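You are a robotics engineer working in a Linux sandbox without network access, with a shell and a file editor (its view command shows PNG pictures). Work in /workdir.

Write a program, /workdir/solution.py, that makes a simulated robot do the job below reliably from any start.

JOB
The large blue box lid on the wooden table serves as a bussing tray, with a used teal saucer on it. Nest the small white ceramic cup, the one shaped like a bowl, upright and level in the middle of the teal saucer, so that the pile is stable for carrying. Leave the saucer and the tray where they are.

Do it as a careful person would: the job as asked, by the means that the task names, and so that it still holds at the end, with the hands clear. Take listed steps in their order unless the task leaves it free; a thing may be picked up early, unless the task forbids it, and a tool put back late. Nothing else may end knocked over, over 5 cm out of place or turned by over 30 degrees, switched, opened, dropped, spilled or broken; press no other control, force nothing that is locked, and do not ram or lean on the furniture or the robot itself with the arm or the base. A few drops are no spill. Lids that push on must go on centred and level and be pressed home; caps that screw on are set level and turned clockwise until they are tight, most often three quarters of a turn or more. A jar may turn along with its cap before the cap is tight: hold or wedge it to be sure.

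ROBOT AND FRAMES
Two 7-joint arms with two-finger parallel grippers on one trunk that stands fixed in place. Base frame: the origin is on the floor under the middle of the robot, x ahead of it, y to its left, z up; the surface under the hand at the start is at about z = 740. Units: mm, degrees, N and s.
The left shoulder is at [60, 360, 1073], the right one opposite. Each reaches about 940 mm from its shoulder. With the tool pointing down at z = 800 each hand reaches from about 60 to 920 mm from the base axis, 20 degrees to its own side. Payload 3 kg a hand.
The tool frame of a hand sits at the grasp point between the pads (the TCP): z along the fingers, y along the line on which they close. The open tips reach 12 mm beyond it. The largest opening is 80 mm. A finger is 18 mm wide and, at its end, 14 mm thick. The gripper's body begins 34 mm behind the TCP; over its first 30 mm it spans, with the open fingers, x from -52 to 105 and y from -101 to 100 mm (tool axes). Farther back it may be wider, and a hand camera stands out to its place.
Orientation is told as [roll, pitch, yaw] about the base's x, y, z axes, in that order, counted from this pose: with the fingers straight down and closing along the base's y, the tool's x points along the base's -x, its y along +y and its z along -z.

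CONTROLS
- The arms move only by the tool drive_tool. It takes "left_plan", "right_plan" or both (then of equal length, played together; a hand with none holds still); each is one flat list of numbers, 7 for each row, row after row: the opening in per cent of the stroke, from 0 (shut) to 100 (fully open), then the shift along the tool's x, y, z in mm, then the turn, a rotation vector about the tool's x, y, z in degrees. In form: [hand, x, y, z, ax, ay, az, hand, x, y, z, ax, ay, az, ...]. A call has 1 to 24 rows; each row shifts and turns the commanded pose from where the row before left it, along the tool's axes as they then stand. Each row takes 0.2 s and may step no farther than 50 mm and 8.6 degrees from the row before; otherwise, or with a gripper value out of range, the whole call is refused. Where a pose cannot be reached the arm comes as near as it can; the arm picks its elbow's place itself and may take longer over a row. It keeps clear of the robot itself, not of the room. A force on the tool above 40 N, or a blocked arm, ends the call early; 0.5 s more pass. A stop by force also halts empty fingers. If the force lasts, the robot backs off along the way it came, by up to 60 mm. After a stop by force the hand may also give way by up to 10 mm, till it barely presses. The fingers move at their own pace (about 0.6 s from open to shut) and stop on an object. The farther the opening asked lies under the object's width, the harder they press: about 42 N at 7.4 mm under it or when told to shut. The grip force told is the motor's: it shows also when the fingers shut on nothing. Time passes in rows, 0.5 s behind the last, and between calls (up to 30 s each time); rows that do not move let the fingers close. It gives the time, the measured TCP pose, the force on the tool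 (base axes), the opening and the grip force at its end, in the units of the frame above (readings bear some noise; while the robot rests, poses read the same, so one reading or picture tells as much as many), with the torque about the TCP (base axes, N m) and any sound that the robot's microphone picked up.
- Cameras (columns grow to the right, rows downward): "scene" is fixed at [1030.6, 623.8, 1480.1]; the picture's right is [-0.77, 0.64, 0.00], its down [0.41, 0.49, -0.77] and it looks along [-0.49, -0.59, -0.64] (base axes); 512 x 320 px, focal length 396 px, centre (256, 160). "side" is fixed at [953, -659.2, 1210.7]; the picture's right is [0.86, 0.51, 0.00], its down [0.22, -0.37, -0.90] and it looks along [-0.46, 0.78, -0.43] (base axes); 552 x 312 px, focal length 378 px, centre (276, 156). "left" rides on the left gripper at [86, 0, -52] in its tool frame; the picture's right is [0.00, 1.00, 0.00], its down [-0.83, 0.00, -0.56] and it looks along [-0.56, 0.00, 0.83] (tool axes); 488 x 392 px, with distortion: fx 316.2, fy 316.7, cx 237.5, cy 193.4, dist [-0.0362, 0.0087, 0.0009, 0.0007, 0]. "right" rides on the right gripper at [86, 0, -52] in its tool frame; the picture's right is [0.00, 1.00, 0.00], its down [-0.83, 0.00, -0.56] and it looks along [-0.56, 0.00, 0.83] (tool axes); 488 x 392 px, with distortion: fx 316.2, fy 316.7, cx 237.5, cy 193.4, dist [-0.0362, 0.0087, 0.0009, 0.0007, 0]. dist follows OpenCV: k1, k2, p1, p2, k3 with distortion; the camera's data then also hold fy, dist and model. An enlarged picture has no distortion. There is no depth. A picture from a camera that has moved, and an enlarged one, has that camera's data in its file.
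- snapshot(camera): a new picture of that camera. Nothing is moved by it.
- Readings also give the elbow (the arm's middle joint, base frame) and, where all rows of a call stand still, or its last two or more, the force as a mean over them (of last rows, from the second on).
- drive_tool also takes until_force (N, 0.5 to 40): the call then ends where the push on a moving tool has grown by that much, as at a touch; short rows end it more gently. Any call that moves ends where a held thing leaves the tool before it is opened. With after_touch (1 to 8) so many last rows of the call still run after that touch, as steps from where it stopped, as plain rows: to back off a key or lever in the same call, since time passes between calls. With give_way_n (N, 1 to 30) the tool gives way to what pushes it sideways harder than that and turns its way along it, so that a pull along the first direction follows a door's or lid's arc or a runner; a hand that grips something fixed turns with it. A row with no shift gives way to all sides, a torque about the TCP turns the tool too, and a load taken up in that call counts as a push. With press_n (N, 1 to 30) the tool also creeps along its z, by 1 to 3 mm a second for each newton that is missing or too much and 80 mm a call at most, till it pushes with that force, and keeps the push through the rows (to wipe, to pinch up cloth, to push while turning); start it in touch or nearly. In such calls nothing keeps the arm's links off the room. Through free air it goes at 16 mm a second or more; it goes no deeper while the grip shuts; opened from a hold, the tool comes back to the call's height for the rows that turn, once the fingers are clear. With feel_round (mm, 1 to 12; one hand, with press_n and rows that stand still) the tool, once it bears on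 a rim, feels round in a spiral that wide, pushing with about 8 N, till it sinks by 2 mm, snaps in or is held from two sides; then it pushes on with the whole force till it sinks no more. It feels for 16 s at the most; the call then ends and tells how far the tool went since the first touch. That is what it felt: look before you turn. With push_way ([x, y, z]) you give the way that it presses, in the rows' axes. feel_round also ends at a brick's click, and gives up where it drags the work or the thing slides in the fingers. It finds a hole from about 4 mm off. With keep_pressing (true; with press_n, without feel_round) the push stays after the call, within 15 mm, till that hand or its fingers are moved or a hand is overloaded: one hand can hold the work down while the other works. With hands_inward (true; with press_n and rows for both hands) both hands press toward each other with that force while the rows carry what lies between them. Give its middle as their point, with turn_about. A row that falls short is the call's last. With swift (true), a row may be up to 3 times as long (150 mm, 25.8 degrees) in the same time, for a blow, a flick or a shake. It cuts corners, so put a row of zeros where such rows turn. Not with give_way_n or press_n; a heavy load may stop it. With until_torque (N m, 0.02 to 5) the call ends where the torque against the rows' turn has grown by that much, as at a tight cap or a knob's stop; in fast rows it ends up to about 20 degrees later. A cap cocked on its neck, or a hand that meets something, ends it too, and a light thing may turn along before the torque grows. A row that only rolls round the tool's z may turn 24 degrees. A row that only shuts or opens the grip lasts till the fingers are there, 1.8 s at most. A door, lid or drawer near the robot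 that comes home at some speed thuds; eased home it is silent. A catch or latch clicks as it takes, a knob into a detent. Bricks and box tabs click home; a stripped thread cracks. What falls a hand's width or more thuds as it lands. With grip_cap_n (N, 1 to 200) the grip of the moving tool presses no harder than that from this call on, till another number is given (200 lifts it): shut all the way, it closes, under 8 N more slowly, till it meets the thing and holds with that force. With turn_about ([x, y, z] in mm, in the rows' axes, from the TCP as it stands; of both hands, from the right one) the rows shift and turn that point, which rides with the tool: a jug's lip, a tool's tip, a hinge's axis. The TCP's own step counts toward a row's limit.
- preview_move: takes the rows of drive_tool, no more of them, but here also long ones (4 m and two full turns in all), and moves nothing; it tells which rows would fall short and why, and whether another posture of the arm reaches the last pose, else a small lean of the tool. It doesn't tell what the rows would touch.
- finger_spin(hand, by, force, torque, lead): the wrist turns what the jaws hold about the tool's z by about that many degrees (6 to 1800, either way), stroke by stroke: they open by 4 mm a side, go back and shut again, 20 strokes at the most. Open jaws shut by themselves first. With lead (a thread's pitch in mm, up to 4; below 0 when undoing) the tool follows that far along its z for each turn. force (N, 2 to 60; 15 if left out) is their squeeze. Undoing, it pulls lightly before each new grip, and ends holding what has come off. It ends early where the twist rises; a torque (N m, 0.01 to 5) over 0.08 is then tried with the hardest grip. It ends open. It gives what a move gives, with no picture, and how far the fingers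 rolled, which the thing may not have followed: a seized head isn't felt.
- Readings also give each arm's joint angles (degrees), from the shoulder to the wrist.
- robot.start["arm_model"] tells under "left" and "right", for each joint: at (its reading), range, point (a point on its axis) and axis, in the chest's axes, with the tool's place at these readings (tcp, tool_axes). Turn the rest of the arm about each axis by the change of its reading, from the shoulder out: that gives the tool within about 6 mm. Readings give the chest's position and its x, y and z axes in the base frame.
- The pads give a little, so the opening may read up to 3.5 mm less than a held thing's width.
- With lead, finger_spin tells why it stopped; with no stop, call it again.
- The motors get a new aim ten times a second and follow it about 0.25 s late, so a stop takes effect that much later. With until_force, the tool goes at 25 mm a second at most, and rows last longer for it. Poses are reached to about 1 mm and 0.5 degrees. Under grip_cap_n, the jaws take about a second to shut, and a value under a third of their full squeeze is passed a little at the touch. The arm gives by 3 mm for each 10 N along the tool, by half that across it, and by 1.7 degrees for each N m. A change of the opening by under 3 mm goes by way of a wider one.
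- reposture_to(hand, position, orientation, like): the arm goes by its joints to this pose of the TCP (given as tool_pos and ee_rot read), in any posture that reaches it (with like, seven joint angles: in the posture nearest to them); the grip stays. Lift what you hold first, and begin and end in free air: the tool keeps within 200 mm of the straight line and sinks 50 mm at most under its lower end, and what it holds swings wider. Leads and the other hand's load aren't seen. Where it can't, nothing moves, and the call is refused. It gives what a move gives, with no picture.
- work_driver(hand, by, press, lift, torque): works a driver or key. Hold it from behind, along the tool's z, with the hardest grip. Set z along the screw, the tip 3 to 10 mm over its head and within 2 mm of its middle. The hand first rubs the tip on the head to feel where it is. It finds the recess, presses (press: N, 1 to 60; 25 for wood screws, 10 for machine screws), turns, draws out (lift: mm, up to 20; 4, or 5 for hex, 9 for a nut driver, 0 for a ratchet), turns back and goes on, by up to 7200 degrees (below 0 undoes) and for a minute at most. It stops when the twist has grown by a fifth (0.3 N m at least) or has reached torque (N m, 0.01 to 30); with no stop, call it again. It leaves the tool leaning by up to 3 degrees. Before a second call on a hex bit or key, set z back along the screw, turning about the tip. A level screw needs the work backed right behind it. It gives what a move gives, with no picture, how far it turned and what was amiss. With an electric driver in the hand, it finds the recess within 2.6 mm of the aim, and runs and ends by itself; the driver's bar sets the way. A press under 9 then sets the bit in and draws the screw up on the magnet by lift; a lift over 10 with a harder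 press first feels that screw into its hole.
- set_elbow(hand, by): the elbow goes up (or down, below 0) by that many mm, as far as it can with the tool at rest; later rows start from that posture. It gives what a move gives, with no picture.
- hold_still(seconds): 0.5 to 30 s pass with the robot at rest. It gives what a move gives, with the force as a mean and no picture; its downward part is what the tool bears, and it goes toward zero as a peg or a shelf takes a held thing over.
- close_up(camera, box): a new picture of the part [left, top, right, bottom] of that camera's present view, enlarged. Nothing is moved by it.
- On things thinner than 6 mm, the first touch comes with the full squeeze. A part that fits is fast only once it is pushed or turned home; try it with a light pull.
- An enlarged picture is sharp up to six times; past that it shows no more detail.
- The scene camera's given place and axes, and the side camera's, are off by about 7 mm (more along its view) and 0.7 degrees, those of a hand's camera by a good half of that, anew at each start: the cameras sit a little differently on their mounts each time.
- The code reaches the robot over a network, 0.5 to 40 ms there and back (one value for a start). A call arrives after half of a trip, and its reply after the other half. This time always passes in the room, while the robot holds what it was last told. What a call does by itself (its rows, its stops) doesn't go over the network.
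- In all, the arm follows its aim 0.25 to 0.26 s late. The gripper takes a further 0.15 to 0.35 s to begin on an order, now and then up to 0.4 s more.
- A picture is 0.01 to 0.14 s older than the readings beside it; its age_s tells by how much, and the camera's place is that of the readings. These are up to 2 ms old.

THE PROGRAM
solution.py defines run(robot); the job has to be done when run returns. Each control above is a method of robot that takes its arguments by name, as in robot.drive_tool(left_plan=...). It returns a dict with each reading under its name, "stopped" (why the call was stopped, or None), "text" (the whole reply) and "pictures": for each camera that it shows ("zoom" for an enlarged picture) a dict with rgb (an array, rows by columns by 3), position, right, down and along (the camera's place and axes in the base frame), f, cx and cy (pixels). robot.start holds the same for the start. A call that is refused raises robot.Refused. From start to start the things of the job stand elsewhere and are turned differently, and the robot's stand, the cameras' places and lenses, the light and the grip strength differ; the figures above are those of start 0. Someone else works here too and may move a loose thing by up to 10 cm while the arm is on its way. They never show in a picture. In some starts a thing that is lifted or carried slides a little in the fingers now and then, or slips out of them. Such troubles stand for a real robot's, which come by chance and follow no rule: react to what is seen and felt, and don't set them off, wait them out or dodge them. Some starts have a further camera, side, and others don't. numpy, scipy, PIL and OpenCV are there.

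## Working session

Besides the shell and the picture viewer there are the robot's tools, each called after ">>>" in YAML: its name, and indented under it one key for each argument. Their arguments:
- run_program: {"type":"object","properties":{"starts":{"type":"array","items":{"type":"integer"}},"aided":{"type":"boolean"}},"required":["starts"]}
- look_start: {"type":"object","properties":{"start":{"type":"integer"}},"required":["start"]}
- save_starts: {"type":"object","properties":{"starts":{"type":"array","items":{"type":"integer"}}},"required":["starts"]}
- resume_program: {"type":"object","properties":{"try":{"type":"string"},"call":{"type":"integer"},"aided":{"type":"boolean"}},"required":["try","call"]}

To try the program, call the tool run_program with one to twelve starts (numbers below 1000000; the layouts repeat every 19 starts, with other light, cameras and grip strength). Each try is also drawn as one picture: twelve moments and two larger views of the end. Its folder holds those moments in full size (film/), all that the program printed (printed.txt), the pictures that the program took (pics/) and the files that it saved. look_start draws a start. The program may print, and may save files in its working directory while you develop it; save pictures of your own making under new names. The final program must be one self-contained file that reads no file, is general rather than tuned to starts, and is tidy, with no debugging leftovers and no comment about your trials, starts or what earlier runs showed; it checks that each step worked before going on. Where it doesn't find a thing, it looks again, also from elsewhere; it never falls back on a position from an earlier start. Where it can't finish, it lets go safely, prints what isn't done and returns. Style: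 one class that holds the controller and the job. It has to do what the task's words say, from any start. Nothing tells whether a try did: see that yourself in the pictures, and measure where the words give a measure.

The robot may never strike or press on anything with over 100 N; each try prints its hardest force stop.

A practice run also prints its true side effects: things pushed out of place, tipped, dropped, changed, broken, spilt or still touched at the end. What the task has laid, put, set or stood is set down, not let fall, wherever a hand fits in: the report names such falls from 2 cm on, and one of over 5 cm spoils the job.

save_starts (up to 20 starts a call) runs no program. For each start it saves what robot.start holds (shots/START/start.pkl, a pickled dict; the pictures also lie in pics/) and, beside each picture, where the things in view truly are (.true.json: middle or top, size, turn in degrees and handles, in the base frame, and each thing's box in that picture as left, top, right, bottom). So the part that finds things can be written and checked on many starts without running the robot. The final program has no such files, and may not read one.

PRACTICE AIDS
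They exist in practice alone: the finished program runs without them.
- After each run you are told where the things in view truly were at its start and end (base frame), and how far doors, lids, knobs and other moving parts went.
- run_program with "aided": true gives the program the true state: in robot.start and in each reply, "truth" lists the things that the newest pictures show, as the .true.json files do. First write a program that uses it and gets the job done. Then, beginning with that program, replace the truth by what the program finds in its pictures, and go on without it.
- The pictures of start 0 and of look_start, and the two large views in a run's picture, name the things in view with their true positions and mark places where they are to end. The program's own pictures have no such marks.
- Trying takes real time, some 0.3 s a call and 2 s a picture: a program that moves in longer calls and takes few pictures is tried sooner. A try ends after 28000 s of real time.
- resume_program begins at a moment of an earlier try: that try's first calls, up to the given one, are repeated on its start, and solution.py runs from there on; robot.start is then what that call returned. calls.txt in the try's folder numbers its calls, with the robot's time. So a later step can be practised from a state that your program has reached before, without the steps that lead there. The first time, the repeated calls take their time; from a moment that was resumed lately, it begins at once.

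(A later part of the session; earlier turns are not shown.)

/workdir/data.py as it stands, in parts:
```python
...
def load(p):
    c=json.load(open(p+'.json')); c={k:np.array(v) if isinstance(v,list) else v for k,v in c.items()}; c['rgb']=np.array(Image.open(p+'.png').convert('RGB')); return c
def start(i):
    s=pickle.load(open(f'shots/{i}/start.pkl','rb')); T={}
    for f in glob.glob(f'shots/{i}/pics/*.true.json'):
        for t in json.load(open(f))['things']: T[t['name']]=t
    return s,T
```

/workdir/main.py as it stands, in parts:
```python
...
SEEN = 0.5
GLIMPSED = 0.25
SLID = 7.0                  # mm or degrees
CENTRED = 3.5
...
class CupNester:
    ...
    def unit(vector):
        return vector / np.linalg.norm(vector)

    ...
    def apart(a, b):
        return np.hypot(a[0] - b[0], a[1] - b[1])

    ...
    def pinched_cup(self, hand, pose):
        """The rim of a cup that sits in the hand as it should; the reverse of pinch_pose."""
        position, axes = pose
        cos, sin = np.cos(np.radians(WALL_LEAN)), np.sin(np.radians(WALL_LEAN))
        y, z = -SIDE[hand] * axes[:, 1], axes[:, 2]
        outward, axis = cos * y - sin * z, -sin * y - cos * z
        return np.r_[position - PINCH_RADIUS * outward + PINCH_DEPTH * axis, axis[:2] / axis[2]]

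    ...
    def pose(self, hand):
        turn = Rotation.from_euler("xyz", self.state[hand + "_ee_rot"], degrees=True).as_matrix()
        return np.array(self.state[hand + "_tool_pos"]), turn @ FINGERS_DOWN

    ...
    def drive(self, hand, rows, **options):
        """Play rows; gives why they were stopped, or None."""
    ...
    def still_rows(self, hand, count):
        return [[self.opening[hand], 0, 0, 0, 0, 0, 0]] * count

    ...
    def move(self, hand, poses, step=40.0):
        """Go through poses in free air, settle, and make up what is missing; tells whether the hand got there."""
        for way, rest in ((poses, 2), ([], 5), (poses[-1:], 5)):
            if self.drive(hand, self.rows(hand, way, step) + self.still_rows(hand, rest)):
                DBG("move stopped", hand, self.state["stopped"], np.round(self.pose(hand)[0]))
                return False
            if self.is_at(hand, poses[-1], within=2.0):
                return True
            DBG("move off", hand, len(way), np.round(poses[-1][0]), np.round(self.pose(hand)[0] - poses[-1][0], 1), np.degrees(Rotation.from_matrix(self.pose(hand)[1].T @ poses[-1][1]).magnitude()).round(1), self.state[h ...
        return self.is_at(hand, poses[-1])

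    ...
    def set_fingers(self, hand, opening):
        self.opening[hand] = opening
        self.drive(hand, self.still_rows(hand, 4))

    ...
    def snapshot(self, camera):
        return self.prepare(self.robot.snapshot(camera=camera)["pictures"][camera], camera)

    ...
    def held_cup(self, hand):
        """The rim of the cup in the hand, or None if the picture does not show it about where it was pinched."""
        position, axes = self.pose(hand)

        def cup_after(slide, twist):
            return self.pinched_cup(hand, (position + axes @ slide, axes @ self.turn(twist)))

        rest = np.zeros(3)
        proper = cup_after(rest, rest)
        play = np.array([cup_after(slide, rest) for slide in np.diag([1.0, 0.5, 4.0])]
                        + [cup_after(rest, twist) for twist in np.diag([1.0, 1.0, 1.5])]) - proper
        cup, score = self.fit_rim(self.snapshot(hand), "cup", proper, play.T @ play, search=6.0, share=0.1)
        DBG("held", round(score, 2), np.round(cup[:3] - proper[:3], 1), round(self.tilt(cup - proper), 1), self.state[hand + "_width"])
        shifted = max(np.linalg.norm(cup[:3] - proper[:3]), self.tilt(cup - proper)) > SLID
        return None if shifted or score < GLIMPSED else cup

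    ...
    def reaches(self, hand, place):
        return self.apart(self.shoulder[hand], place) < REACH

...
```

>>> run_program:
  starts: [23,24,25,28,29,31,33,34,35,36,37,38]

```text
start 23: the program ran to its end; ended at 91 s after 72 calls; force stops 0; side effects: none; picture: runs/009_start23/film.png
truly, at the start (base frame, mm): dip dish middle [725.0, 263.0, 765.0], turned -53.0 degrees; trinket dish middle [700.0, -150.0, 789.0], turned -90.0 degrees; box lid middle [700.0, -150.0, 758.0], turned -90.0 degrees; cream candle key middle [849.0, 320.0, 760.0], slid to -0.0 (shut 0.0, open 2.0); flameless candle middle [880.0, 320.0, 791.0], turned -90.0 degrees; top rail middle [930.0, -350.0, 957.0], turned 78.0 degrees; flameless candle middle [900.0, 430.0, 806.0], turned -90.0 degrees; top turn clip middle [850.0, -106.0, 757.0], turned to 0.0 degrees (shut 0.0, open 90.0); green candle key middle [869.0, 430.0, 760.0], slid to -0.0 (shut 0.0, open 2.0)
truly, at the end (base frame, mm): dip dish middle [700.0, -150.0, 806.0], turned -73.0 degrees; trinket dish middle [700.0, -150.0, 789.0], turned -90.0 degrees; box lid middle [700.0, -150.0, 758.0], turned -90.0 degrees; top turn clip middle [850.0, -106.0, 757.0], turned to 0.0 degrees (shut 0.0, open 90.0)
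truly, parts that move: cream candle key slides from 0 (shut) to 2 (open) mm: -0 at the start, -0 to -0 on the way, -0 at the end; top turn clip turns from 0 (shut) to 90 (open) degrees: 0 at the start, 0 to 0 on the way, 0 at the end; green candle key slides from 0 (shut) to 2 (open) mm: -0 at the start, -0 to -0 on the way, -0 at the end; right turn clip turns from 0 (shut) to 90 (open) degrees: 0 at the start, 0 to 0 on the way, 0 at the end; walnut frame easel leg turns from 0 (shut) to 32 (open) degrees: -0 at the start, -0 to -0 on the way, -0 at the end; left turn clip turns from 0 (shut) to 90 (open) degrees: 0 at the start, 0 to 0 on the way, 0 at the end; bottom turn clip turns from 0 (shut) to 90 (open) degrees: 0 at the start, 0 to 0 on the way, 0 at the end
The cup slid in the fingers; standing it down for a new hold.
The cup is 1.0 mm from the saucer's middle and tilts 1.1 degrees.
Done: the cup is nested in the saucer.

start 24: the program ran to its end; ended at 87 s after 72 calls; force stops 0; side effects: none; picture: runs/009_start24/film.png
truly, at the start (base frame, mm): dip dish middle [771.0, 374.0, 765.0], turned 126.0 degrees; trinket dish middle [800.0, -200.0, 789.0], turned -90.0 degrees; box lid middle [800.0, -200.0, 758.0], turned -90.0 degrees
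truly, at the end (base frame, mm): dip dish middle [800.0, -202.0, 806.0], turned 76.0 degrees; trinket dish middle [800.0, -202.0, 789.0], turned -91.0 degrees; box lid middle [800.0, -200.0, 758.0], turned -90.0 degrees; top turn clip middle [950.0, -156.0, 757.0], turned to 0.0 degrees (shut 0.0, open 90.0)
truly, parts that move: cream candle key slides from 0 (shut) to 2 (open) mm: -0 at the start, -0 to -0 on the way, -0 at the end; green candle key slides from 0 (shut) to 2 (open) mm: -0 at the start, -0 to -0 on the way, -0 at the end; left framing table drawer slides from 0 (shut) to 685 (open) mm: 0 at the start, 0 to 0 on the way, 0 at the end; top turn clip turns from 0 (shut) to 90 (open) degrees: 0 at the start, 0 to 0 on the way, 0 at the end; right turn clip turns from 0 (shut) to 90 (open) degrees: 0 at the start, 0 to 0 on the way, 0 at the end; walnut frame easel leg turns from 0 (shut) to 32 (open) degrees: -0 at the start, -0 to -0 on the way, -0 at the end; left turn clip turns from 0 (shut) to 90 (open) degrees: 0 at the start, 0 to 0 on the way, 0 at the end; bottom turn clip turns from 0 (shut) to 90 (open) degrees: 0 at the start, 0 to 0 on the way, 0 at the end
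The cup is 0.9 mm from the saucer's middle and tilts 1.2 degrees.
Done: the cup is nested in the saucer.

start 25: the program ran to its end; ended at 67 s after 53 calls; force stops 0; side effects: none; picture: runs/009_start25/film.png
truly, at the start (base frame, mm): dip dish middle [844.0, 27.0, 765.0], turned -161.0 degrees; trinket dish middle [800.0, -250.0, 789.0], turned -90.0 degrees; box lid middle [800.0, -250.0, 758.0], turned -90.0 degrees
truly, at the end (base frame, mm): dip dish middle [799.0, -251.0, 806.0], turned -178.0 degrees; trinket dish middle [799.0, -251.0, 789.0], turned -91.0 degrees; box lid middle [800.0, -250.0, 758.0], turned -90.0 degrees; top turn clip middle [950.0, -206.0, 757.0], turned to 0.0 degrees (shut 0.0, open 90.0)
truly, parts that move: top turn clip turns from 0 (shut) to 90 (open) degrees: 0 at the start, 0 to 0 on the way, 0 at the end; right turn clip turns from 0 (shut) to 90 (open) degrees: 0 at the start, 0 to 0 on the way, 0 at the end; cream candle key slides from 0 (shut) to 2 (open) mm: -0 at the start, -0 to -0 on the way, -0 at the end; walnut frame easel leg turns from 0 (shut) to 32 (open) degrees: -0 at the start, -0 to -0 on the way, -0 at the end; left turn clip turns from 0 (shut) to 90 (open) degrees: 0 at the start, 0 to 0 on the way, 0 at the end; green candle key slides from 0 (shut) to 2 (open) mm: -0 at the start, -0 to -0 on the way, -0 at the end; left framing table drawer slides from 0 (shut) to 685 (open) mm: 0 at the start, 0 to 0 on the way, 0 at the end; bottom turn clip turns from 0 (shut) to 90 (open) degrees: 0 at the start, 0 to 0 on the way, 0 at the end
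The cup is 0.6 mm from the saucer's middle and tilts 0.4 degrees.
Done: the cup is nested in the saucer.

start 28: the program ran to its end; ended at 96 s after 80 calls; force stops 0; side effects: none; picture: runs/009_start28/film.png
truly, at the start (base frame, mm): dip dish middle [755.0, 333.0, 765.0], turned -163.0 degrees; trinket dish middle [800.0, -200.0, 789.0], turned -90.0 degrees; box lid middle [800.0, -200.0, 758.0], turned -90.0 degrees; top rail middle [1030.0, -400.0, 957.0], turned 78.0 degrees; top turn clip middle [950.0, -156.0, 757.0], turned to 0.0 degrees (shut 0.0, open 90.0)
truly, at the end (base frame, mm): dip dish middle [800.0, -200.0, 806.0], turned 155.0 degrees; trinket dish middle [800.0, -200.0, 789.0], turned -90.0 degrees; box lid middle [800.0, -200.0, 758.0], turned -90.0 degrees; top turn clip middle [950.0, -156.0, 757.0], turned to 0.0 degrees (shut 0.0, open 90.0)
truly, parts that move: top turn clip turns from 0 (shut) to 90 (open) degrees: 0 at the start, 0 to 0 on the way, 0 at the end; cream candle key slides from 0 (shut) to 2 (open) mm: -0 at the start, -0 to -0 on the way, -0 at the end; green candle key slides from 0 (shut) to 2 (open) mm: -0 at the start, -0 to -0 on the way, -0 at the end; left framing table drawer slides from 0 (shut) to 685 (open) mm: 0 at the start, 0 to 0 on the way, 0 at the end; right turn clip turns from 0 (shut) to 90 (open) degrees: 0 at the start, 0 to 0 on the way, 0 at the end; walnut frame easel leg turns from 0 (shut) to 32 (open) degrees: -0 at the start, -0 to -0 on the way, -0 at the end; left turn clip turns from 0 (shut) to 90 (open) degrees: 0 at the start, 0 to 0 on the way, 0 at the end; bottom turn clip turns from 0 (shut) to 90 (open) degrees: 0 at the start, 0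 to 0 on the way, 0 at the end
The rim is not between the fingers; looking again.
The cup is 0.7 mm from the saucer's middle and tilts 1.0 degrees.
Done: the cup is nested in the saucer.

start 29: the program ran to its end; ended at 70 s after 53 calls; force stops 0; side effects: none; picture: runs/009_start29/film.png
truly, at the start (base frame, mm): dip dish middle [675.0, 196.0, 765.0], turned -88.0 degrees; trinket dish middle [750.0, -250.0, 789.0], turned -90.0 degrees; box lid middle [750.0, -250.0, 758.0], turned -90.0 degrees; cream candle key middle [899.0, 220.0, 760.0], slid to -0.0 (shut 0.0, open 2.0)
truly, at the end (base frame, mm): dip dish middle [750.0, -250.0, 806.0], turned -124.0 degrees; trinket dish middle [750.0, -250.0, 789.0], turned -89.0 degrees; box lid middle [750.0, -250.0, 758.0], turned -90.0 degrees; top turn clip middle [900.0, -206.0, 757.0], turned to 0.0 degrees (shut 0.0, open 90.0)
truly, parts that move: cream candle key slides from 0 (shut) to 2 (open) mm: -0 at the start, -0 to -0 on the way, -0 at the end; green candle key slides from 0 (shut) to 2 (open) mm: -0 at the start, -0 to -0 on the way, -0 at the end; left framing table drawer slides from 0 (shut) to 685 (open) mm: 0 at the start, 0 to 0 on the way, 0 at the end; right turn clip turns from 0 (shut) to 90 (open) degrees: 0 at the start, 0 to 0 on the way, 0 at the end; walnut frame easel leg turns from 0 (shut) to 32 (open) degrees: -0 at the start, -0 to -0 on the way, -0 at the end; bottom turn clip turns from 0 (shut) to 90 (open) degrees: 0 at the start, 0 to 0 on the way, 0 at the end; top turn clip turns from 0 (shut) to 90 (open) degrees: 0 at the start, 0 to 0 on the way, 0 at the end
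The cup is 0.9 mm from the saucer's middle and tilts 1.2 degrees.
Done: the cup is nested in the saucer.

start 31: the program ran to its end; ended at 65 s after 52 calls; force stops 0; side effects: none; picture: runs/009_start31/film.png
truly, at the start (base frame, mm): dip dish middle [648.0, 376.0, 765.0], turned 84.0 degrees; trinket dish middle [700.0, -150.0, 789.0], turned -90.0 degrees; box lid middle [700.0, -150.0, 758.0], turned -90.0 degrees; cream candle key middle [849.0, 320.0, 760.0], slid to -0.0 (shut 0.0, open 2.0); flameless candle middle [880.0, 320.0, 791.0], turned -90.0 degrees
truly, at the end (base frame, mm): dip dish middle [700.0, -149.0, 806.0], turned 50.0 degrees; trinket dish middle [700.0, -149.0, 789.0], turned -90.0 degrees; box lid middle [700.0, -150.0, 758.0], turned -90.0 degrees; top turn clip middle [850.0, -106.0, 757.0], turned to 0.0 degrees (shut 0.0, open 90.0)
truly, parts that move: cream candle key slides from 0 (shut) to 2 (open) mm: -0 at the start, -0 to -0 on the way, -0 at the end; green candle key slides from 0 (shut) to 2 (open) mm: -0 at the start, -0 to -0 on the way, -0 at the end; left framing table drawer slides from 0 (shut) to 685 (open) mm: 0 at the start, 0 to 0 on the way, 0 at the end; right turn clip turns from 0 (shut) to 90 (open) degrees: 0 at the start, 0 to 0 on the way, 0 at the end; top turn clip turns from 0 (shut) to 90 (open) degrees: 0 at the start, 0 to 0 on the way, 0 at the end; walnut frame easel leg turns from 0 (shut) to 32 (open) degrees: -0 at the start, -0 to -0 on the way, -0 at the end; left turn clip turns from 0 (shut) to 90 (open) degrees: 0 at the start, 0 to 0 on the way, 0 at the end; bottom turn clip turns from 0 (shut) to 90 (open) degrees: 0 at the start, 0 to 0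 on the way, 0 at the end
The cup is 0.6 mm from the saucer's middle and tilts 0.3 degrees.
Done: the cup is nested in the saucer.

start 33: the program ran to its end; ended at 57 s after 47 calls; force stops 0; side effects: none; picture: runs/009_start33/film.png
truly, at the start (base frame, mm): dip dish middle [674.0, 201.0, 765.0], turned -79.0 degrees; trinket dish middle [700.0, -200.0, 789.0], turned -90.0 degrees; cream candle key middle [849.0, 270.0, 760.0], slid to -0.0 (shut 0.0, open 2.0); flameless candle middle [880.0, 270.0, 791.0], turned -90.0 degrees; green candle key middle [870.0, 380.0, 760.0], slid to -0.0 (shut 0.0, open 2.0); flameless candle middle [900.0, 380.0, 806.0], turned -90.0 degrees; box lid middle [700.0, -200.0, 758.0], turned -90.0 degrees
truly, at the end (base frame, mm): dip dish middle [700.0, -200.0, 806.0], turned -102.0 degrees; trinket dish middle [700.0, -200.0, 789.0], turned -90.0 degrees; box lid middle [700.0, -200.0, 758.0], turned -90.0 degrees; top turn clip middle [850.0, -156.0, 757.0], turned to 0.0 degrees (shut 0.0, open 90.0)
truly, parts that move: cream candle key slides from 0 (shut) to 2 (open) mm: -0 at the start, -0 to -0 on the way, -0 at the end; green candle key slides from 0 (shut) to 2 (open) mm: -0 at the start, -0 to -0 on the way, -0 at the end; right turn clip turns from 0 (shut) to 90 (open) degrees: 0 at the start, 0 to 0 on the way, 0 at the end; left framing table drawer slides from 0 (shut) to 685 (open) mm: 0 at the start, 0 to 0 on the way, 0 at the end; top turn clip turns from 0 (shut) to 90 (open) degrees: 0 at the start, 0 to 0 on the way, 0 at the end; walnut frame easel leg turns from 0 (shut) to 32 (open) degrees: -0 at the start, -0 to -0 on the way, -0 at the end; left turn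 clip turns from 0 (shut) to 90 (open) degrees: 0 at the start, 0 to 0 on the way, 0 at the end; bottom turn clip turns from 0 (shut) to 90 (open) degrees: 0 at the start, 0 to 0 on the way, 0 at the end
The cup is 0.7 mm from the saucer's middle and tilts 0.8 degrees.
Done: the cup is nested in the saucer.

start 34: the program ran to its end; ended at 119 s after 91 calls; force stops 0; side effects: none; picture: runs/009_start34/film.png
truly, at the start (base frame, mm): dip dish middle [620.0, 83.0, 765.0], turned 126.0 degrees; trinket dish middle [700.0, -250.0, 789.0], turned -90.0 degrees; box lid middle [700.0, -250.0, 758.0], turned -90.0 degrees; cream candle key middle [849.0, 220.0, 760.0], slid to -0.0 (shut 0.0, open 2.0); flameless candle middle [880.0, 220.0, 791.0], turned -90.0 degrees; flameless candle middle [900.0, 330.0, 806.0], turned -90.0 degrees
truly, at the end (base frame, mm): dip dish middle [700.0, -251.0, 806.0], turned 100.0 degrees; trinket dish middle [700.0, -251.0, 789.0], turned -90.0 degrees; box lid middle [700.0, -250.0, 758.0], turned -90.0 degrees; top turn clip middle [850.0, -206.0, 757.0], turned to 0.0 degrees (shut 0.0, open 90.0)
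truly, parts that move: cream candle key slides from 0 (shut) to 2 (open) mm: -0 at the start, -0 to -0 on the way, -0 at the end; top turn clip turns from 0 (shut) to 90 (open) degrees: 0 at the start, 0 to 0 on the way, 0 at the end; right turn clip turns from 0 (shut) to 90 (open) degrees: 0 at the start, 0 to 0 on the way, 0 at the end; green candle key slides from 0 (shut) to 2 (open) mm: -0 at the start, -0 to -0 on the way, -0 at the end; left framing table drawer slides from 0 (shut) to 685 (open) mm: 0 at the start, 0 to 0 on the way, 0 at the end; walnut frame easel leg turns from 0 (shut) to 32 (open) degrees: -0 at the start, -0 to -0 on the way, -0 at the end; left turn clip turns from 0 (shut) to 90 (open) degrees: 0 at the start, 0 to 0 on the way, 0 at the end; bottom turn clip turns from 0 (shut) to 90 (open) degrees: 0 at the start, 0 to 0 on the way, 0 at the end
The rim is not between the fingers; looking again.
The cup slid in the fingers; standing it down for a new hold.
The cup is 1.4 mm from the saucer's middle and tilts 1.0 degrees.
Done: the cup is nested in the saucer.

start 35: the program ran to its end; ended at 54 s after 51 calls; force stops 0; side effects: none; picture: runs/009_start35/film.png
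truly, at the start (base frame, mm): dip dish middle [730.0, 76.0, 765.0], turned 100.0 degrees; trinket dish middle [800.0, -250.0, 789.0], turned -90.0 degrees
truly, at the end (base frame, mm): dip dish middle [800.0, -251.0, 806.0], turned 76.0 degrees; trinket dish middle [800.0, -251.0, 789.0], turned -90.0 degrees; box lid middle [800.0, -250.0, 758.0], turned -90.0 degrees; top turn clip middle [950.0, -206.0, 757.0], turned to 0.0 degrees (shut 0.0, open 90.0)
truly, parts that move: cream candle key slides from 0 (shut) to 2 (open) mm: -0 at the start, -0 to -0 on the way, -0 at the end; top turn clip turns from 0 (shut) to 90 (open) degrees: 0 at the start, 0 to 0 on the way, 0 at the end; right turn clip turns from 0 (shut) to 90 (open) degrees: 0 at the start, 0 to 0 on the way, 0 at the end; walnut frame easel leg turns from 0 (shut) to 32 (open) degrees: -0 at the start, -0 to -0 on the way, -0 at the end; green candle key slides from 0 (shut) to 2 (open) mm: -0 at the start, -0 to -0 on the way, -0 at the end; left framing table drawer slides from 0 (shut) to 685 (open) mm: 0 at the start, 0 to 0 on the way, 0 at the end; bottom turn clip turns from 0 (shut) to 90 (open) degrees: 0 at the start, 0 to 0 on the way, 0 at the end
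The rim is not between the fingers; looking again.
The cup is 0.9 mm from the saucer's middle and tilts 1.4 degrees.
Done: the cup is nested in the saucer.

start 36: the program ran to its end; ended at 98 s after 77 calls; force stops 0; side effects: none; picture: runs/009_start36/film.png
truly, at the start (base frame, mm): dip dish middle [785.0, 367.0, 765.0], turned -32.0 degrees; trinket dish middle [800.0, -200.0, 789.0], turned -90.0 degrees; box lid middle [800.0, -200.0, 758.0], turned -90.0 degrees; top turn clip middle [950.0, -156.0, 757.0], turned to 0.0 degrees (shut 0.0, open 90.0)
truly, at the end (base frame, mm): dip dish middle [799.0, -199.0, 806.0], turned -78.0 degrees; trinket dish middle [799.0, -199.0, 789.0], turned -90.0 degrees; box lid middle [800.0, -200.0, 758.0], turned -90.0 degrees; top turn clip middle [950.0, -156.0, 757.0], turned to 0.0 degrees (shut 0.0, open 90.0)
truly, parts that move: top turn clip turns from 0 (shut) to 90 (open) degrees: 0 at the start, 0 to 0 on the way, 0 at the end; cream candle key slides from 0 (shut) to 2 (open) mm: -0 at the start, -0 to -0 on the way, -0 at the end; green candle key slides from 0 (shut) to 2 (open) mm: -0 at the start, -0 to -0 on the way, -0 at the end; left framing table drawer slides from 0 (shut) to 685 (open) mm: 0 at the start, 0 to 0 on the way, 0 at the end; right turn clip turns from 0 (shut) to 90 (open) degrees: 0 at the start, 0 to 0 on the way, 0 at the end; walnut frame easel leg turns from 0 (shut) to 32 (open) degrees: -0 at the start, -0 to -0 on the way, -0 at the end; left turn clip turns from 0 (shut) to 90 (open) degrees: 0 at the start, 0 to 0 on the way, 0 at the end; bottom turn clip turns from 0 (shut) to 90 (open) degrees: 0 at the start, 0 to 0 on the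 way, 0 at the end
The cup is 1.1 mm from the saucer's middle and tilts 1.1 degrees.
Done: the cup is nested in the saucer.

start 37: the program ran to its end; ended at 90 s after 68 calls; force stops 0; side effects: none; picture: runs/009_start37/film.png
truly, at the start (base frame, mm): dip dish middle [691.0, 418.0, 765.0], turned -7.0 degrees; trinket dish middle [700.0, -150.0, 789.0], turned -90.0 degrees; box lid middle [700.0, -150.0, 758.0], turned -90.0 degrees
truly, at the end (base frame, mm): dip dish middle [700.0, -149.0, 806.0], turned -52.0 degrees; trinket dish middle [700.0, -149.0, 789.0], turned -90.0 degrees; box lid middle [700.0, -150.0, 758.0], turned -90.0 degrees; top turn clip middle [850.0, -106.0, 757.0], turned to 0.0 degrees (shut 0.0, open 90.0)
truly, parts that move: cream candle key slides from 0 (shut) to 2 (open) mm: -0 at the start, -0 to -0 on the way, -0 at the end; green candle key slides from 0 (shut) to 2 (open) mm: -0 at the start, -0 to -0 on the way, -0 at the end; left framing table drawer slides from 0 (shut) to 685 (open) mm: 0 at the start, 0 to 0 on the way, 0 at the end; top turn clip turns from 0 (shut) to 90 (open) degrees: 0 at the start, 0 to 0 on the way, 0 at the end; right turn clip turns from 0 (shut) to 90 (open) degrees: 0 at the start, 0 to 0 on the way, 0 at the end; walnut frame easel leg turns from 0 (shut) to 32 (open) degrees: -0 at the start, -0 to -0 on the way, -0 at the end; left turn clip turns from 0 (shut) to 90 (open) degrees: 0 at the start, 0 to 0 on the way, 0 at the end; bottom turn clip turns from 0 (shut) to 90 (open) degrees: 0 at the start, 0 to 0 on the way, 0 at the end
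The cup is 1.2 mm from the saucer's middle and tilts 0.9 degrees.
Done: the cup is nested in the saucer.

start 38: the program ran to its end; ended at 100 s after 79 calls; force stops 0; side effects: none; picture: runs/009_start38/film.png
truly, at the start (base frame, mm): dip dish middle [660.0, 356.0, 765.0], turned -140.0 degrees; trinket dish middle [750.0, -200.0, 789.0], turned -90.0 degrees; box lid middle [750.0, -200.0, 758.0], turned -90.0 degrees
truly, at the end (base frame, mm): dip dish middle [750.0, -201.0, 806.0], turned -179.0 degrees; trinket dish middle [750.0, -200.0, 789.0], turned -90.0 degrees; box lid middle [750.0, -200.0, 758.0], turned -90.0 degrees; top turn clip middle [900.0, -156.0, 757.0], turned to 0.0 degrees (shut 0.0, open 90.0)
truly, parts that move: cream candle key slides from 0 (shut) to 2 (open) mm: -0 at the start, -0 to -0 on the way, -0 at the end; green candle key slides from 0 (shut) to 2 (open) mm: -0 at the start, -0 to -0 on the way, -0 at the end; left framing table drawer slides from 0 (shut) to 685 (open) mm: 0 at the start, 0 to 0 on the way, 0 at the end; right turn clip turns from 0 (shut) to 90 (open) degrees: 0 at the start, 0 to 0 on the way, 0 at the end; top turn clip turns from 0 (shut) to 90 (open) degrees: 0 at the start, 0 to 0 on the way, 0 at the end; walnut frame easel leg turns from 0 (shut) to 32 (open) degrees: -0 at the start, -0 to -0 on the way, -0 at the end; left turn clip turns from 0 (shut) to 90 (open) degrees: 0 at the start, 0 to 0 on the way, 0 at the end
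The cup is 0.7 mm from the saucer's middle and tilts 0.4 degrees.
Done: the cup is nested in the saucer.
```

```bash
cd /workdir && for s in 23 34; do echo == $s; grep -v "^roll\|^feel None" runs/009_start$s/dbg.txt | cut -c1-150; done; echo; grep "^move" runs/009_*/dbg.txt | cut -c10-170 | head -40; for k in open hover crescent held; do echo $k $(grep -h "^$k" runs/009_*/dbg.txt | awk '{print $2}' | sort -n | tr '\n' ' '); done; echo roll $(grep -h "^roll" runs/009_*/dbg.txt | awk '{print $3}' | sort -n | head -8); echo calib $(grep -h "^calib" runs/009_*/dbg.txt | awk '{print $NF}' | sort -n | tail -4)
```

```text
== 23
move off right 2 [ 500. -480. 1060.] [-0.8  1.2 -2.2] 0.0 [-1.6, -15.4, -13.0, 137.1, -4.0, 57.9, -11.9] 5.6
move off right 0 [ 500. -480. 1060.] [-0.7  1.5 -2.2] 0.0 [-1.5, -15.4, -13.0, 137.1, -4.0, 57.9, -11.9] 7.2
calib left [ 7.253e+02  2.637e+02 -3.900e+00 -1.000e-01  3.600e+00] 0.7
inspect left [721.6 263.2 796.3] (([725.5, 263.6, 788.3]), (1.3)) [ 698.8 -155.5] 16.3
open 1.0 [ 1.2  1.6 -0.5] [-0.5  1.6  1.4]
move off left 1 [674. 272. 806.] [-0.9  0.7 -2. ] 0.2 [-7.0, 34.3, 13.2, 118.8, -22.7, 16.9, -73.9] 26.6
held 1.0 [ 1.7  2.6 -6.2] 1.2 2.5
held 1.0 [ 2.4  2.2 -6.2] 1.3 2.5
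feel stopped in row 9 (left hand): the force on the tool changed by as much [ 0.4 -1.2 13.8] [0.8, 0.3, -0.6]
move off left 2 [ 500.  480. 1060.] [1.9 0.8 1.3] 0.3 [-27.7, -14.8, 12.0, 136.1, 3.3, 58.7, -18.1] 43.8
move off left 0 [ 500.  480. 1060.] [2.  0.8 1.3] 0.4 [-27.7, -14.8, 12.0, 136.1, 3.3, 58.7, -18.1] 45.4
move off right 1 [646.  64. 869.] [ 0.7 -1.6 -1.5] 0.2 [28.2, 39.7, 8.5, 95.5, -9.0, 33.5, -4.7] 51.0
move off right 0 [646.  64. 869.] [ 0.8 -1.9 -1.4] 0.2 [28.2, 39.7, 8.5, 95.5, -9.0, 33.5, -4.7] 52.6
calib right [7.020e+02 1.048e+02 1.500e+00 5.300e+00 5.000e-01] 0.19
inspect right [702.4 105.6 788.1] (([702. , 104.8, 789. ]), (1.4)) [ 698.8 -155.5] 59.4
open 0.92 [ 1.8 -0.7  0.3] [0.9 0.3 0.5]
held 0.83 [ 0.4 -0.6  0. ] 0.8 4.1
held 0.95 [-0.2  0.1  0.7] 0.1 3.8
held 0.99 [-0.2  0.1  1. ] 0.3 3.8
hover 0.41 [ 700.5 -152.2  800.5] [ 698.9 -156.5  826.1]
feel stopped in row 10 (right hand): the force on the tool changed by as mu [0.2 0.3 9.3] [0.8, -0.5, -1.8]
inspect right [ 700.1 -150.9  830.4] (([ 700.2, -151. ,  830.5]), (1.1)) [ 700.5 -152.2] 84.5
crescent 0.29 [ 699.9 -151.9  800.3] [ 700.5 -150.1  781.5]
last [ 697.2 -150.6  833.4]
== 34
move off left 2 [ 500.  480. 1060.] [-1.   2.  -0.2] 0.0 [-0.9, -15.4, -14.0, 136.8, -4.3, 58.2, -12.1] 5.5
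calib right [619.9  83.9  -3.9   4.8   2.8] 0.27
inspect right [619.9  86.3 791.4] (([619.8,  83.7, 789.1]), (1.2)) [ 692.1 -254.8] 14.9
move off right 2 [574.  48. 813.] [-0.4 -2.2  0.3] 0.3 [12.0, 40.1, 25.5, 110.1, -35.6, 24.7, -66.5] 17.9
move off right 0 [574.  48. 813.] [-0.5 -2.3  0.3] 0.3 [12.0, 40.1, 25.5, 110.1, -35.6, 24.8, -66.5] 19.4
open 0.06 [-2.3  2.6  1.1] [ 0.2  1.1 -1. ]
move off left 2 [ 520.  260. 1090.] [-0.2 -2.8  0.9] 0.0 [9.7, -14.0, 2.7, 131.1, 0.7, 62.9, 12.0] 45.8
move off left 0 [ 520.  260. 1090.] [-0.2 -2.5  0.9] 0.0 [9.7, -14.0, 2.7, 131.1, 0.7, 62.9, 12.0] 47.3
move off left 2 [ 500.  480. 1060.] [-1.7  1.7 -2.5] 0.0 [-1.7, -15.4, -13.3, 137.2, -4.1, 57.9, -12.3] 51.9
move off left 0 [ 500.  480. 1060.] [-1.7  1.5 -2.4] 0.0 [-1.6, -15.4, -13.3, 137.2, -4.1, 57.9, -12.3] 53.4
move off right 1 [589.  91. 873.] [ 2.2  1.  -1.2] 0.4 [7.8, 42.2, 36.2, 100.5, -38.2, 37.1, -67.0] 59.4
move off right 0 [589.  91. 873.] [ 2.2  0.8 -1.2] 0.4 [7.8, 42.2, 36.2, 100.5, -38.1, 37.1, -66.9] 61.0
inspect right [642.  136.4 792. ] (([643.7, 132.7, 789.1]), (1.1)) [ 692.1 -254.8] 62.7
open 0.92 [ 0.1  0.1 -0.2] [-1.3  0.6  0.7]
held 0.67 [-0.1 -0.1  0.6] 0.6 2.9
move off right 10 [652. -11. 806.] [-1.   0.3 -2.4] 0.3 [3.3, 46.5, 28.4, 101.4, -39.6, 29.4, -65.1] 75.3
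move off right 0 [652. -11. 806.] [-1.   0.3 -2.4] 0.3 [3.3, 46.5, 28.4, 101.5, -39.6, 29.4, -65.1] 76.8
held 0.2 [-1.   0.3  3.6] 0.5 2.4
feel stopped in row 5 (right hand): the force on the tool changed by as muc [ 0.1  1.  21.7] [1.0, 0.6, -0.7]
inspect right [695.1  22.5 788.9] (([694.8,  22.4, 788.9]), (1.1)) [ 692.1 -254.8] 85.7
open 0.87 [ 0.6  0.1 -0. ] [ 0.7 -0.1  1. ]
held 1.0 [-0.3  0.1  1. ] 0.2 2.6
held 1.0 [-0.2  0.1  0.6] 0.1 2.6
held 1.0 [-0.2  0.3  0.9] 0.2 2.6
hover 0.46 [ 699.7 -250.2  800. ] [ 690.9 -254.2  827. ]
feel stopped in row 11 (right hand): the force on the tool changed by as mu [-0.7 -0.5  8.8] [0.0, 0.5, -1.3]
inspect right [ 699.5 -250.2  830. ] (([ 699.4, -250.3,  829.9]), (1.0)) [ 699.7 -250.2] 109.8
crescent 0.34 [ 698.9 -251.5  800.3] [ 700.2 -250.   781. ]
move off right 2 [ 529. -250. 1060.] [2.2 1.4 0.9] 0.5 [-30.2, -13.3, 41.7, 131.1, 10.0, 59.7, 5.6] 115.5
move off right 0 [ 529. -250. 1060.] [2.3 1.3 1. ] 0.4 [-30.2, -13.2, 41.7, 131.1, 10.0, 59.7, 5.6] 117.0
last [ 697.4 -250.3  831. ]

start23/dbg.txt:move off right 2 [ 500. -480. 1060.] [-0.8  1.2 -2.2] 0.0 [-1.6, -15.4, -13.0, 137.1, -4.0, 57.9, -11.9] 5.6
start23/dbg.txt:move off right 0 [ 500. -480. 1060.] [-0.7  1.5 -2.2] 0.0 [-1.5, -15.4, -13.0, 137.1, -4.0, 57.9, -11.9] 7.2
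start23/dbg.txt:move off left 1 [674. 272. 806.] [-0.9  0.7 -2. ] 0.2 [-7.0, 34.3, 13.2, 118.8, -22.7, 16.9, -73.9] 26.6
start23/dbg.txt:move off left 2 [ 500.  480. 1060.] [1.9 0.8 1.3] 0.3 [-27.7, -14.8, 12.0, 136.1, 3.3, 58.7, -18.1] 43.8
start23/dbg.txt:move off left 0 [ 500.  480. 1060.] [2.  0.8 1.3] 0.4 [-27.7, -14.8, 12.0, 136.1, 3.3, 58.7, -18.1] 45.4
start23/dbg.txt:move off right 1 [646.  64. 869.] [ 0.7 -1.6 -1.5] 0.2 [28.2, 39.7, 8.5, 95.5, -9.0, 33.5, -4.7] 51.0
start23/dbg.txt:move off right 0 [646.  64. 869.] [ 0.8 -1.9 -1.4] 0.2 [28.2, 39.7, 8.5, 95.5, -9.0, 33.5, -4.7] 52.6
start24/dbg.txt:move off left 20 [750.  76. 806.] [ 1.7 -0.2 -1.9] 0.1 [6.6, 52.5, 18.8, 85.5, -25.2, 33.7, -75.6] 28.4
start24/dbg.txt:move off left 0 [750.  76. 806.] [ 1.7 -0.1 -1.7] 0.1 [6.6, 52.5, 18.8, 85.5, -25.2, 33.7, -75.6] 30.0
start24/dbg.txt:move off right 1 [736.  23. 870.] [-2.1  1.2 -1.6] 0.4 [27.4, 48.6, 2.9, 78.7, -2.9, 41.0, -8.5] 47.8
start24/dbg.txt:move off right 0 [736.  23. 870.] [-1.9  0.9 -1.3] 0.3 [27.4, 48.6, 2.9, 78.7, -2.9, 41.0, -8.5] 49.3
start25/dbg.txt:move off left 2 [ 500.  480. 1060.] [1.4 1.2 1. ] 0.0 [1.4, -15.3, -16.0, 136.3, -4.9, 58.5, -11.5] 8.2
start25/dbg.txt:move off left 0 [ 500.  480. 1060.] [1.3 1.1 1.1] 0.0 [1.4, -15.3, -16.0, 136.4, -4.9, 58.5, -11.5] 9.7
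start25/dbg.txt:move off right 1 [773.  -5. 874.] [0.5 3.6 0. ] 0.1 [19.5, 53.4, 10.5, 69.9, -11.3, 45.5, -4.5] 14.8
start25/dbg.txt:move off right 0 [773.  -5. 874.] [0.6 3.4 0. ] 0.1 [19.5, 53.4, 10.5, 69.9, -11.3, 45.5, -4.5] 16.3
start25/dbg.txt:move off right 1 [773.  -5. 874.] [ 0.1 -2.5  0. ] 0.4 [14.3, 53.8, 17.4, 70.7, -18.5, 46.1, -41.8] 20.6
start25/dbg.txt:move off right 0 [773.  -5. 874.] [ 0.  -2.4  0.1] 0.3 [14.3, 53.8, 17.4, 70.7, -18.5, 46.1, -41.7] 22.1
start25/dbg.txt:move off right 10 [ 767. -152.  842.] [-0.1  0.4 -2.1] 0.4 [-1.2, 46.8, 20.5, 90.3, -24.6, 34.8, -76.1] 40.3
start25/dbg.txt:move off right 0 [ 767. -152.  842.] [-0.1  0.5 -2.2] 0.4 [-1.1, 46.9, 20.5, 90.3, -24.6, 34.8, -76.1] 41.9
start25/dbg.txt:move off right 7 [ 746. -262.  868.] [-1.2  2.1  1. ] 0.0 [-10.3, 36.6, 19.9, 103.2, -21.6, 31.3, -76.0] 46.1
start25/dbg.txt:move off right 0 [ 746. -262.  868.] [-1.2  2.2  0.9] 0.0 [-10.3, 36.7, 19.9, 103.2, -21.6, 31.3, -76.0] 47.6
start25/dbg.txt:move off right 2 [ 628. -251. 1060.] [-1.1  2.2  1.3] 0.1 [-4.5, 5.8, 16.1, 113.0, -2.0, 61.3, 12.5] 63.0
start25/dbg.txt:move off right 0 [ 628. -251. 1060.] [-1.   2.2  1.3] 0.1 [-4.5, 5.8, 16.1, 113.0, -2.0, 61.3, 12.5] 64.5
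start29/dbg.txt:move off left 2 [ 500.  480. 1060.] [-1.1 -2.3 -0.2] 0.0 [-6.6, -15.4, -8.0, 137.1, -2.5, 58.2, -13.1] 4.8
start29/dbg.txt:move off left 0 [ 500.  480. 1060.] [-0.9 -2.5 -0.3] 0.0 [-6.6, -15.4, -8.0, 137.1, -2.5, 58.2, -13.0] 6.3
start29/dbg.txt:move off right 1 [624. 148. 877.] [ 1.7  2.  -1.1] 0.2 [29.2, 46.5, 16.2, 83.5, -17.2, 40.1, -0.6] 11.1
start29/dbg.txt:move off right 0 [624. 148. 877.] [ 1.8  1.9 -0.9] 0.1 [29.2, 46.5, 16.2, 83.5, -17.2, 40.1, -0.6] 12.6
start29/dbg.txt:move off right 1 [624. 148. 877.] [-0.3 -1.   1.9] 0.3 [23.7, 47.1, 23.2, 84.0, -24.7, 41.6, -36.8] 16.9
start29/dbg.txt:move off right 0 [624. 148. 877.] [-0.2 -1.   1.9] 0.2 [23.7, 47.1, 23.2, 84.0, -24.7, 41.6, -36.8] 18.4
start29/dbg.txt:move off right 1 [ 683. -260.  911.] [ 0.  -2.9 -0.2] 0.0 [-17.9, 24.1, 26.9, 118.2, -21.2, 29.6, -74.9] 57.7
start29/dbg.txt:move off right 0 [ 683. -260.  911.] [ 0.1 -2.9 -0.3] 0.0 [-17.9, 24.1, 26.9, 118.2, -21.2, 29.5, -74.9] 59.2
start29/dbg.txt:move off right 2 [ 580. -251. 1060.] [-2.  -0.2  0.3] 0.3 [-14.3, -2.6, 25.8, 122.9, 1.4, 59.5, 10.6] 66.3
start29/dbg.txt:move off right 0 [ 580. -251. 1060.] [-2.  -0.2  0.3] 0.3 [-14.3, -2.6, 25.8, 122.9, 1.4, 59.5, 10.5] 67.8
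start31/dbg.txt:move off left 2 [ 500.  480. 1060.] [-0.6 -1.5  2.6] 0.2 [-17.1, -15.3, 2.0, 136.8, 0.4, 58.5, -15.3] 47.6
start31/dbg.txt:move off left 0 [ 500.  480. 1060.] [-0.6 -1.7  2.6] 0.2 [-17.1, -15.3, 2.0, 136.8, 0.4, 58.4, -15.3] 49.1
start33/dbg.txt:move off right 1 [619. 156. 876.] [ 1.4  0.1 -1.8] 0.1 [30.3, 46.6, 15.6, 83.3, -16.7, 40.3, -1.1] 10.7
start33/dbg.txt:move off right 0 [619. 156. 876.] [ 1.4  0.  -1.6] 0.1 [30.3, 46.6, 15.6, 83.3, -16.7, 40.2, -1.0] 12.2
start33/dbg.txt:move off right 8 [ 655. -106.  842.] [0.8 1.9 0.6] 0.3 [-1.1, 34.7, 23.8, 113.0, -29.0, 25.2, -70.5] 36.0
start33/dbg.txt:move off right 0 [ 655. -106.  842.] [0.8 1.8 0.8] 0.3 [-1.1, 34.7, 23.8, 113.0, -29.0, 25.2, -70.6] 37.5
start34/dbg.txt:move off left 2 [ 500.  480. 1060.] [-1.   2.  -0.2] 0.0 [-0.9, -15.4, -14.0, 136.8, -4.3, 58.2, -12.1] 5.5
open 0.06 0.33 0.57 0.6 0.68 0.8 0.84 0.87 0.9 0.92 0.92 0.92 0.95 0.95 0.97 0.98 0.99 0.99 1.0 1.0
hover 0.41 0.42 0.42 0.43 0.46 0.47 0.48 0.49 0.5 0.51 0.52 0.7
crescent 0.29 0.31 0.31 0.32 0.32 0.32 0.33 0.33 0.34 0.34 0.35 0.36
held 0.2 0.62 0.67 0.82 0.83 0.84 0.85 0.87 0.88 0.88 0.88 0.9 0.9 0.9 0.91 0.92 0.92 0.93 0.93 0.93 0.94 0.95 0.95 0.96 0.97 0.97 0.97 0.97 0.97 0.98 0.98 0.99 0.99 0.99 0.99 1.0 1.0 1.0 1.0 1.0 1.0 1.0 1.0 1.0 1.0 1.0 1.0 1.0 1.0 1.0 1.0 1.0
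roll 0.67 0.82 0.85 0.86 0.9 0.9 0.9 0.91
calib 0.52 0.65 0.7 1.01
```

```bash
cd /workdir && python - <<'EOF'
s=open('main.py').read()
def rep(a,b):
    global s
    assert s.count(a)==1,(s.count(a),a)
    s=s.replace(a,b)
rep("within=2.0","within=3.0")
rep("return None if shifted or score < GLIMPSED else cup","return None if shifted or score < HELD else cup")
rep("GLIMPSED = 0.25\n","HELD = 0.4\nGLIMPSED = 0.25\n")
open('main.py','w').write(s)
EOF
cat > droptest.py <<'EOF'


class Dropper(CupNester):
    """test only: lets the cup fall once, at a given distance from the saucer"""
    dropped = False
    def __init__(self, robot):
        super().__init__(robot)
        key = round(robot.start["right_tool_pos"][0], 0)
        self.at = DROPS[CODES[",".join(str(round(v)) for v in robot.start["right_joint angles"][:4])]] if CODES else DROPS[int(abs(robot.start["right_tool_pos"][1]) * 10) % len(DROPS)]
    def carry(self, hand, corners, sag):
        here = self.pinched_cup(hand, self.pose(hand))
        if not self.dropped and self.apart(here, self.saucer) > self.at - 8 and self.apart(corners[-1], self.saucer) <= self.at and self.reaches(hand, self.saucer):
            self.dropped = True
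            super().carry(hand, [self.saucer[:2] + self.at * self.unit(here[:2] - self.saucer[:2])], sag)
            self.opening[hand] = 15.0
            self.drive(hand, self.still_rows(hand, 3))
            self.set_fingers(hand, 0.0)
            print("TEST drop at", self.at, self.state[hand + "_width"])
            self.robot.snapshot(camera="scene")
            return
        super().carry(hand, corners, sag)


def run(robot):
    Dropper(robot).run()
EOF
(cat main.py; echo "CODES=None; DROPS=[195,175,160,145,100,85,70,55,40]"; cat droptest.py) > solution.py; python -c "import solution"
python - <<'EOF'
import pickle
D=[195,175,160,145,100,85,70,55,40]
for i in range(19):
    s=pickle.load(open(f'/workdir/shots/{i}/start.pkl','rb')); print(i,D[int(abs(s["right_tool_pos"][1])*10)%9],s["right_tool_pos"][1],end='; ')
EOF
```

```text
0 160 -182.0; 1 160 -263.0; 2 145 -185.7; 3 55 -154.6; 4 195 -176.4; 5 195 -182.7; 6 40 -260.0; 7 160 -253.1; 8 70 -315.6; 9 85 -236.3; 10 100 -226.3; 11 195 -142.2; 12 195 -150.3; 13 40 -251.9; 14 195 -289.8; 15 40 -296.0; 16 175 -272.8; 17 145 -171.3; 18 145 -65.1; 
```

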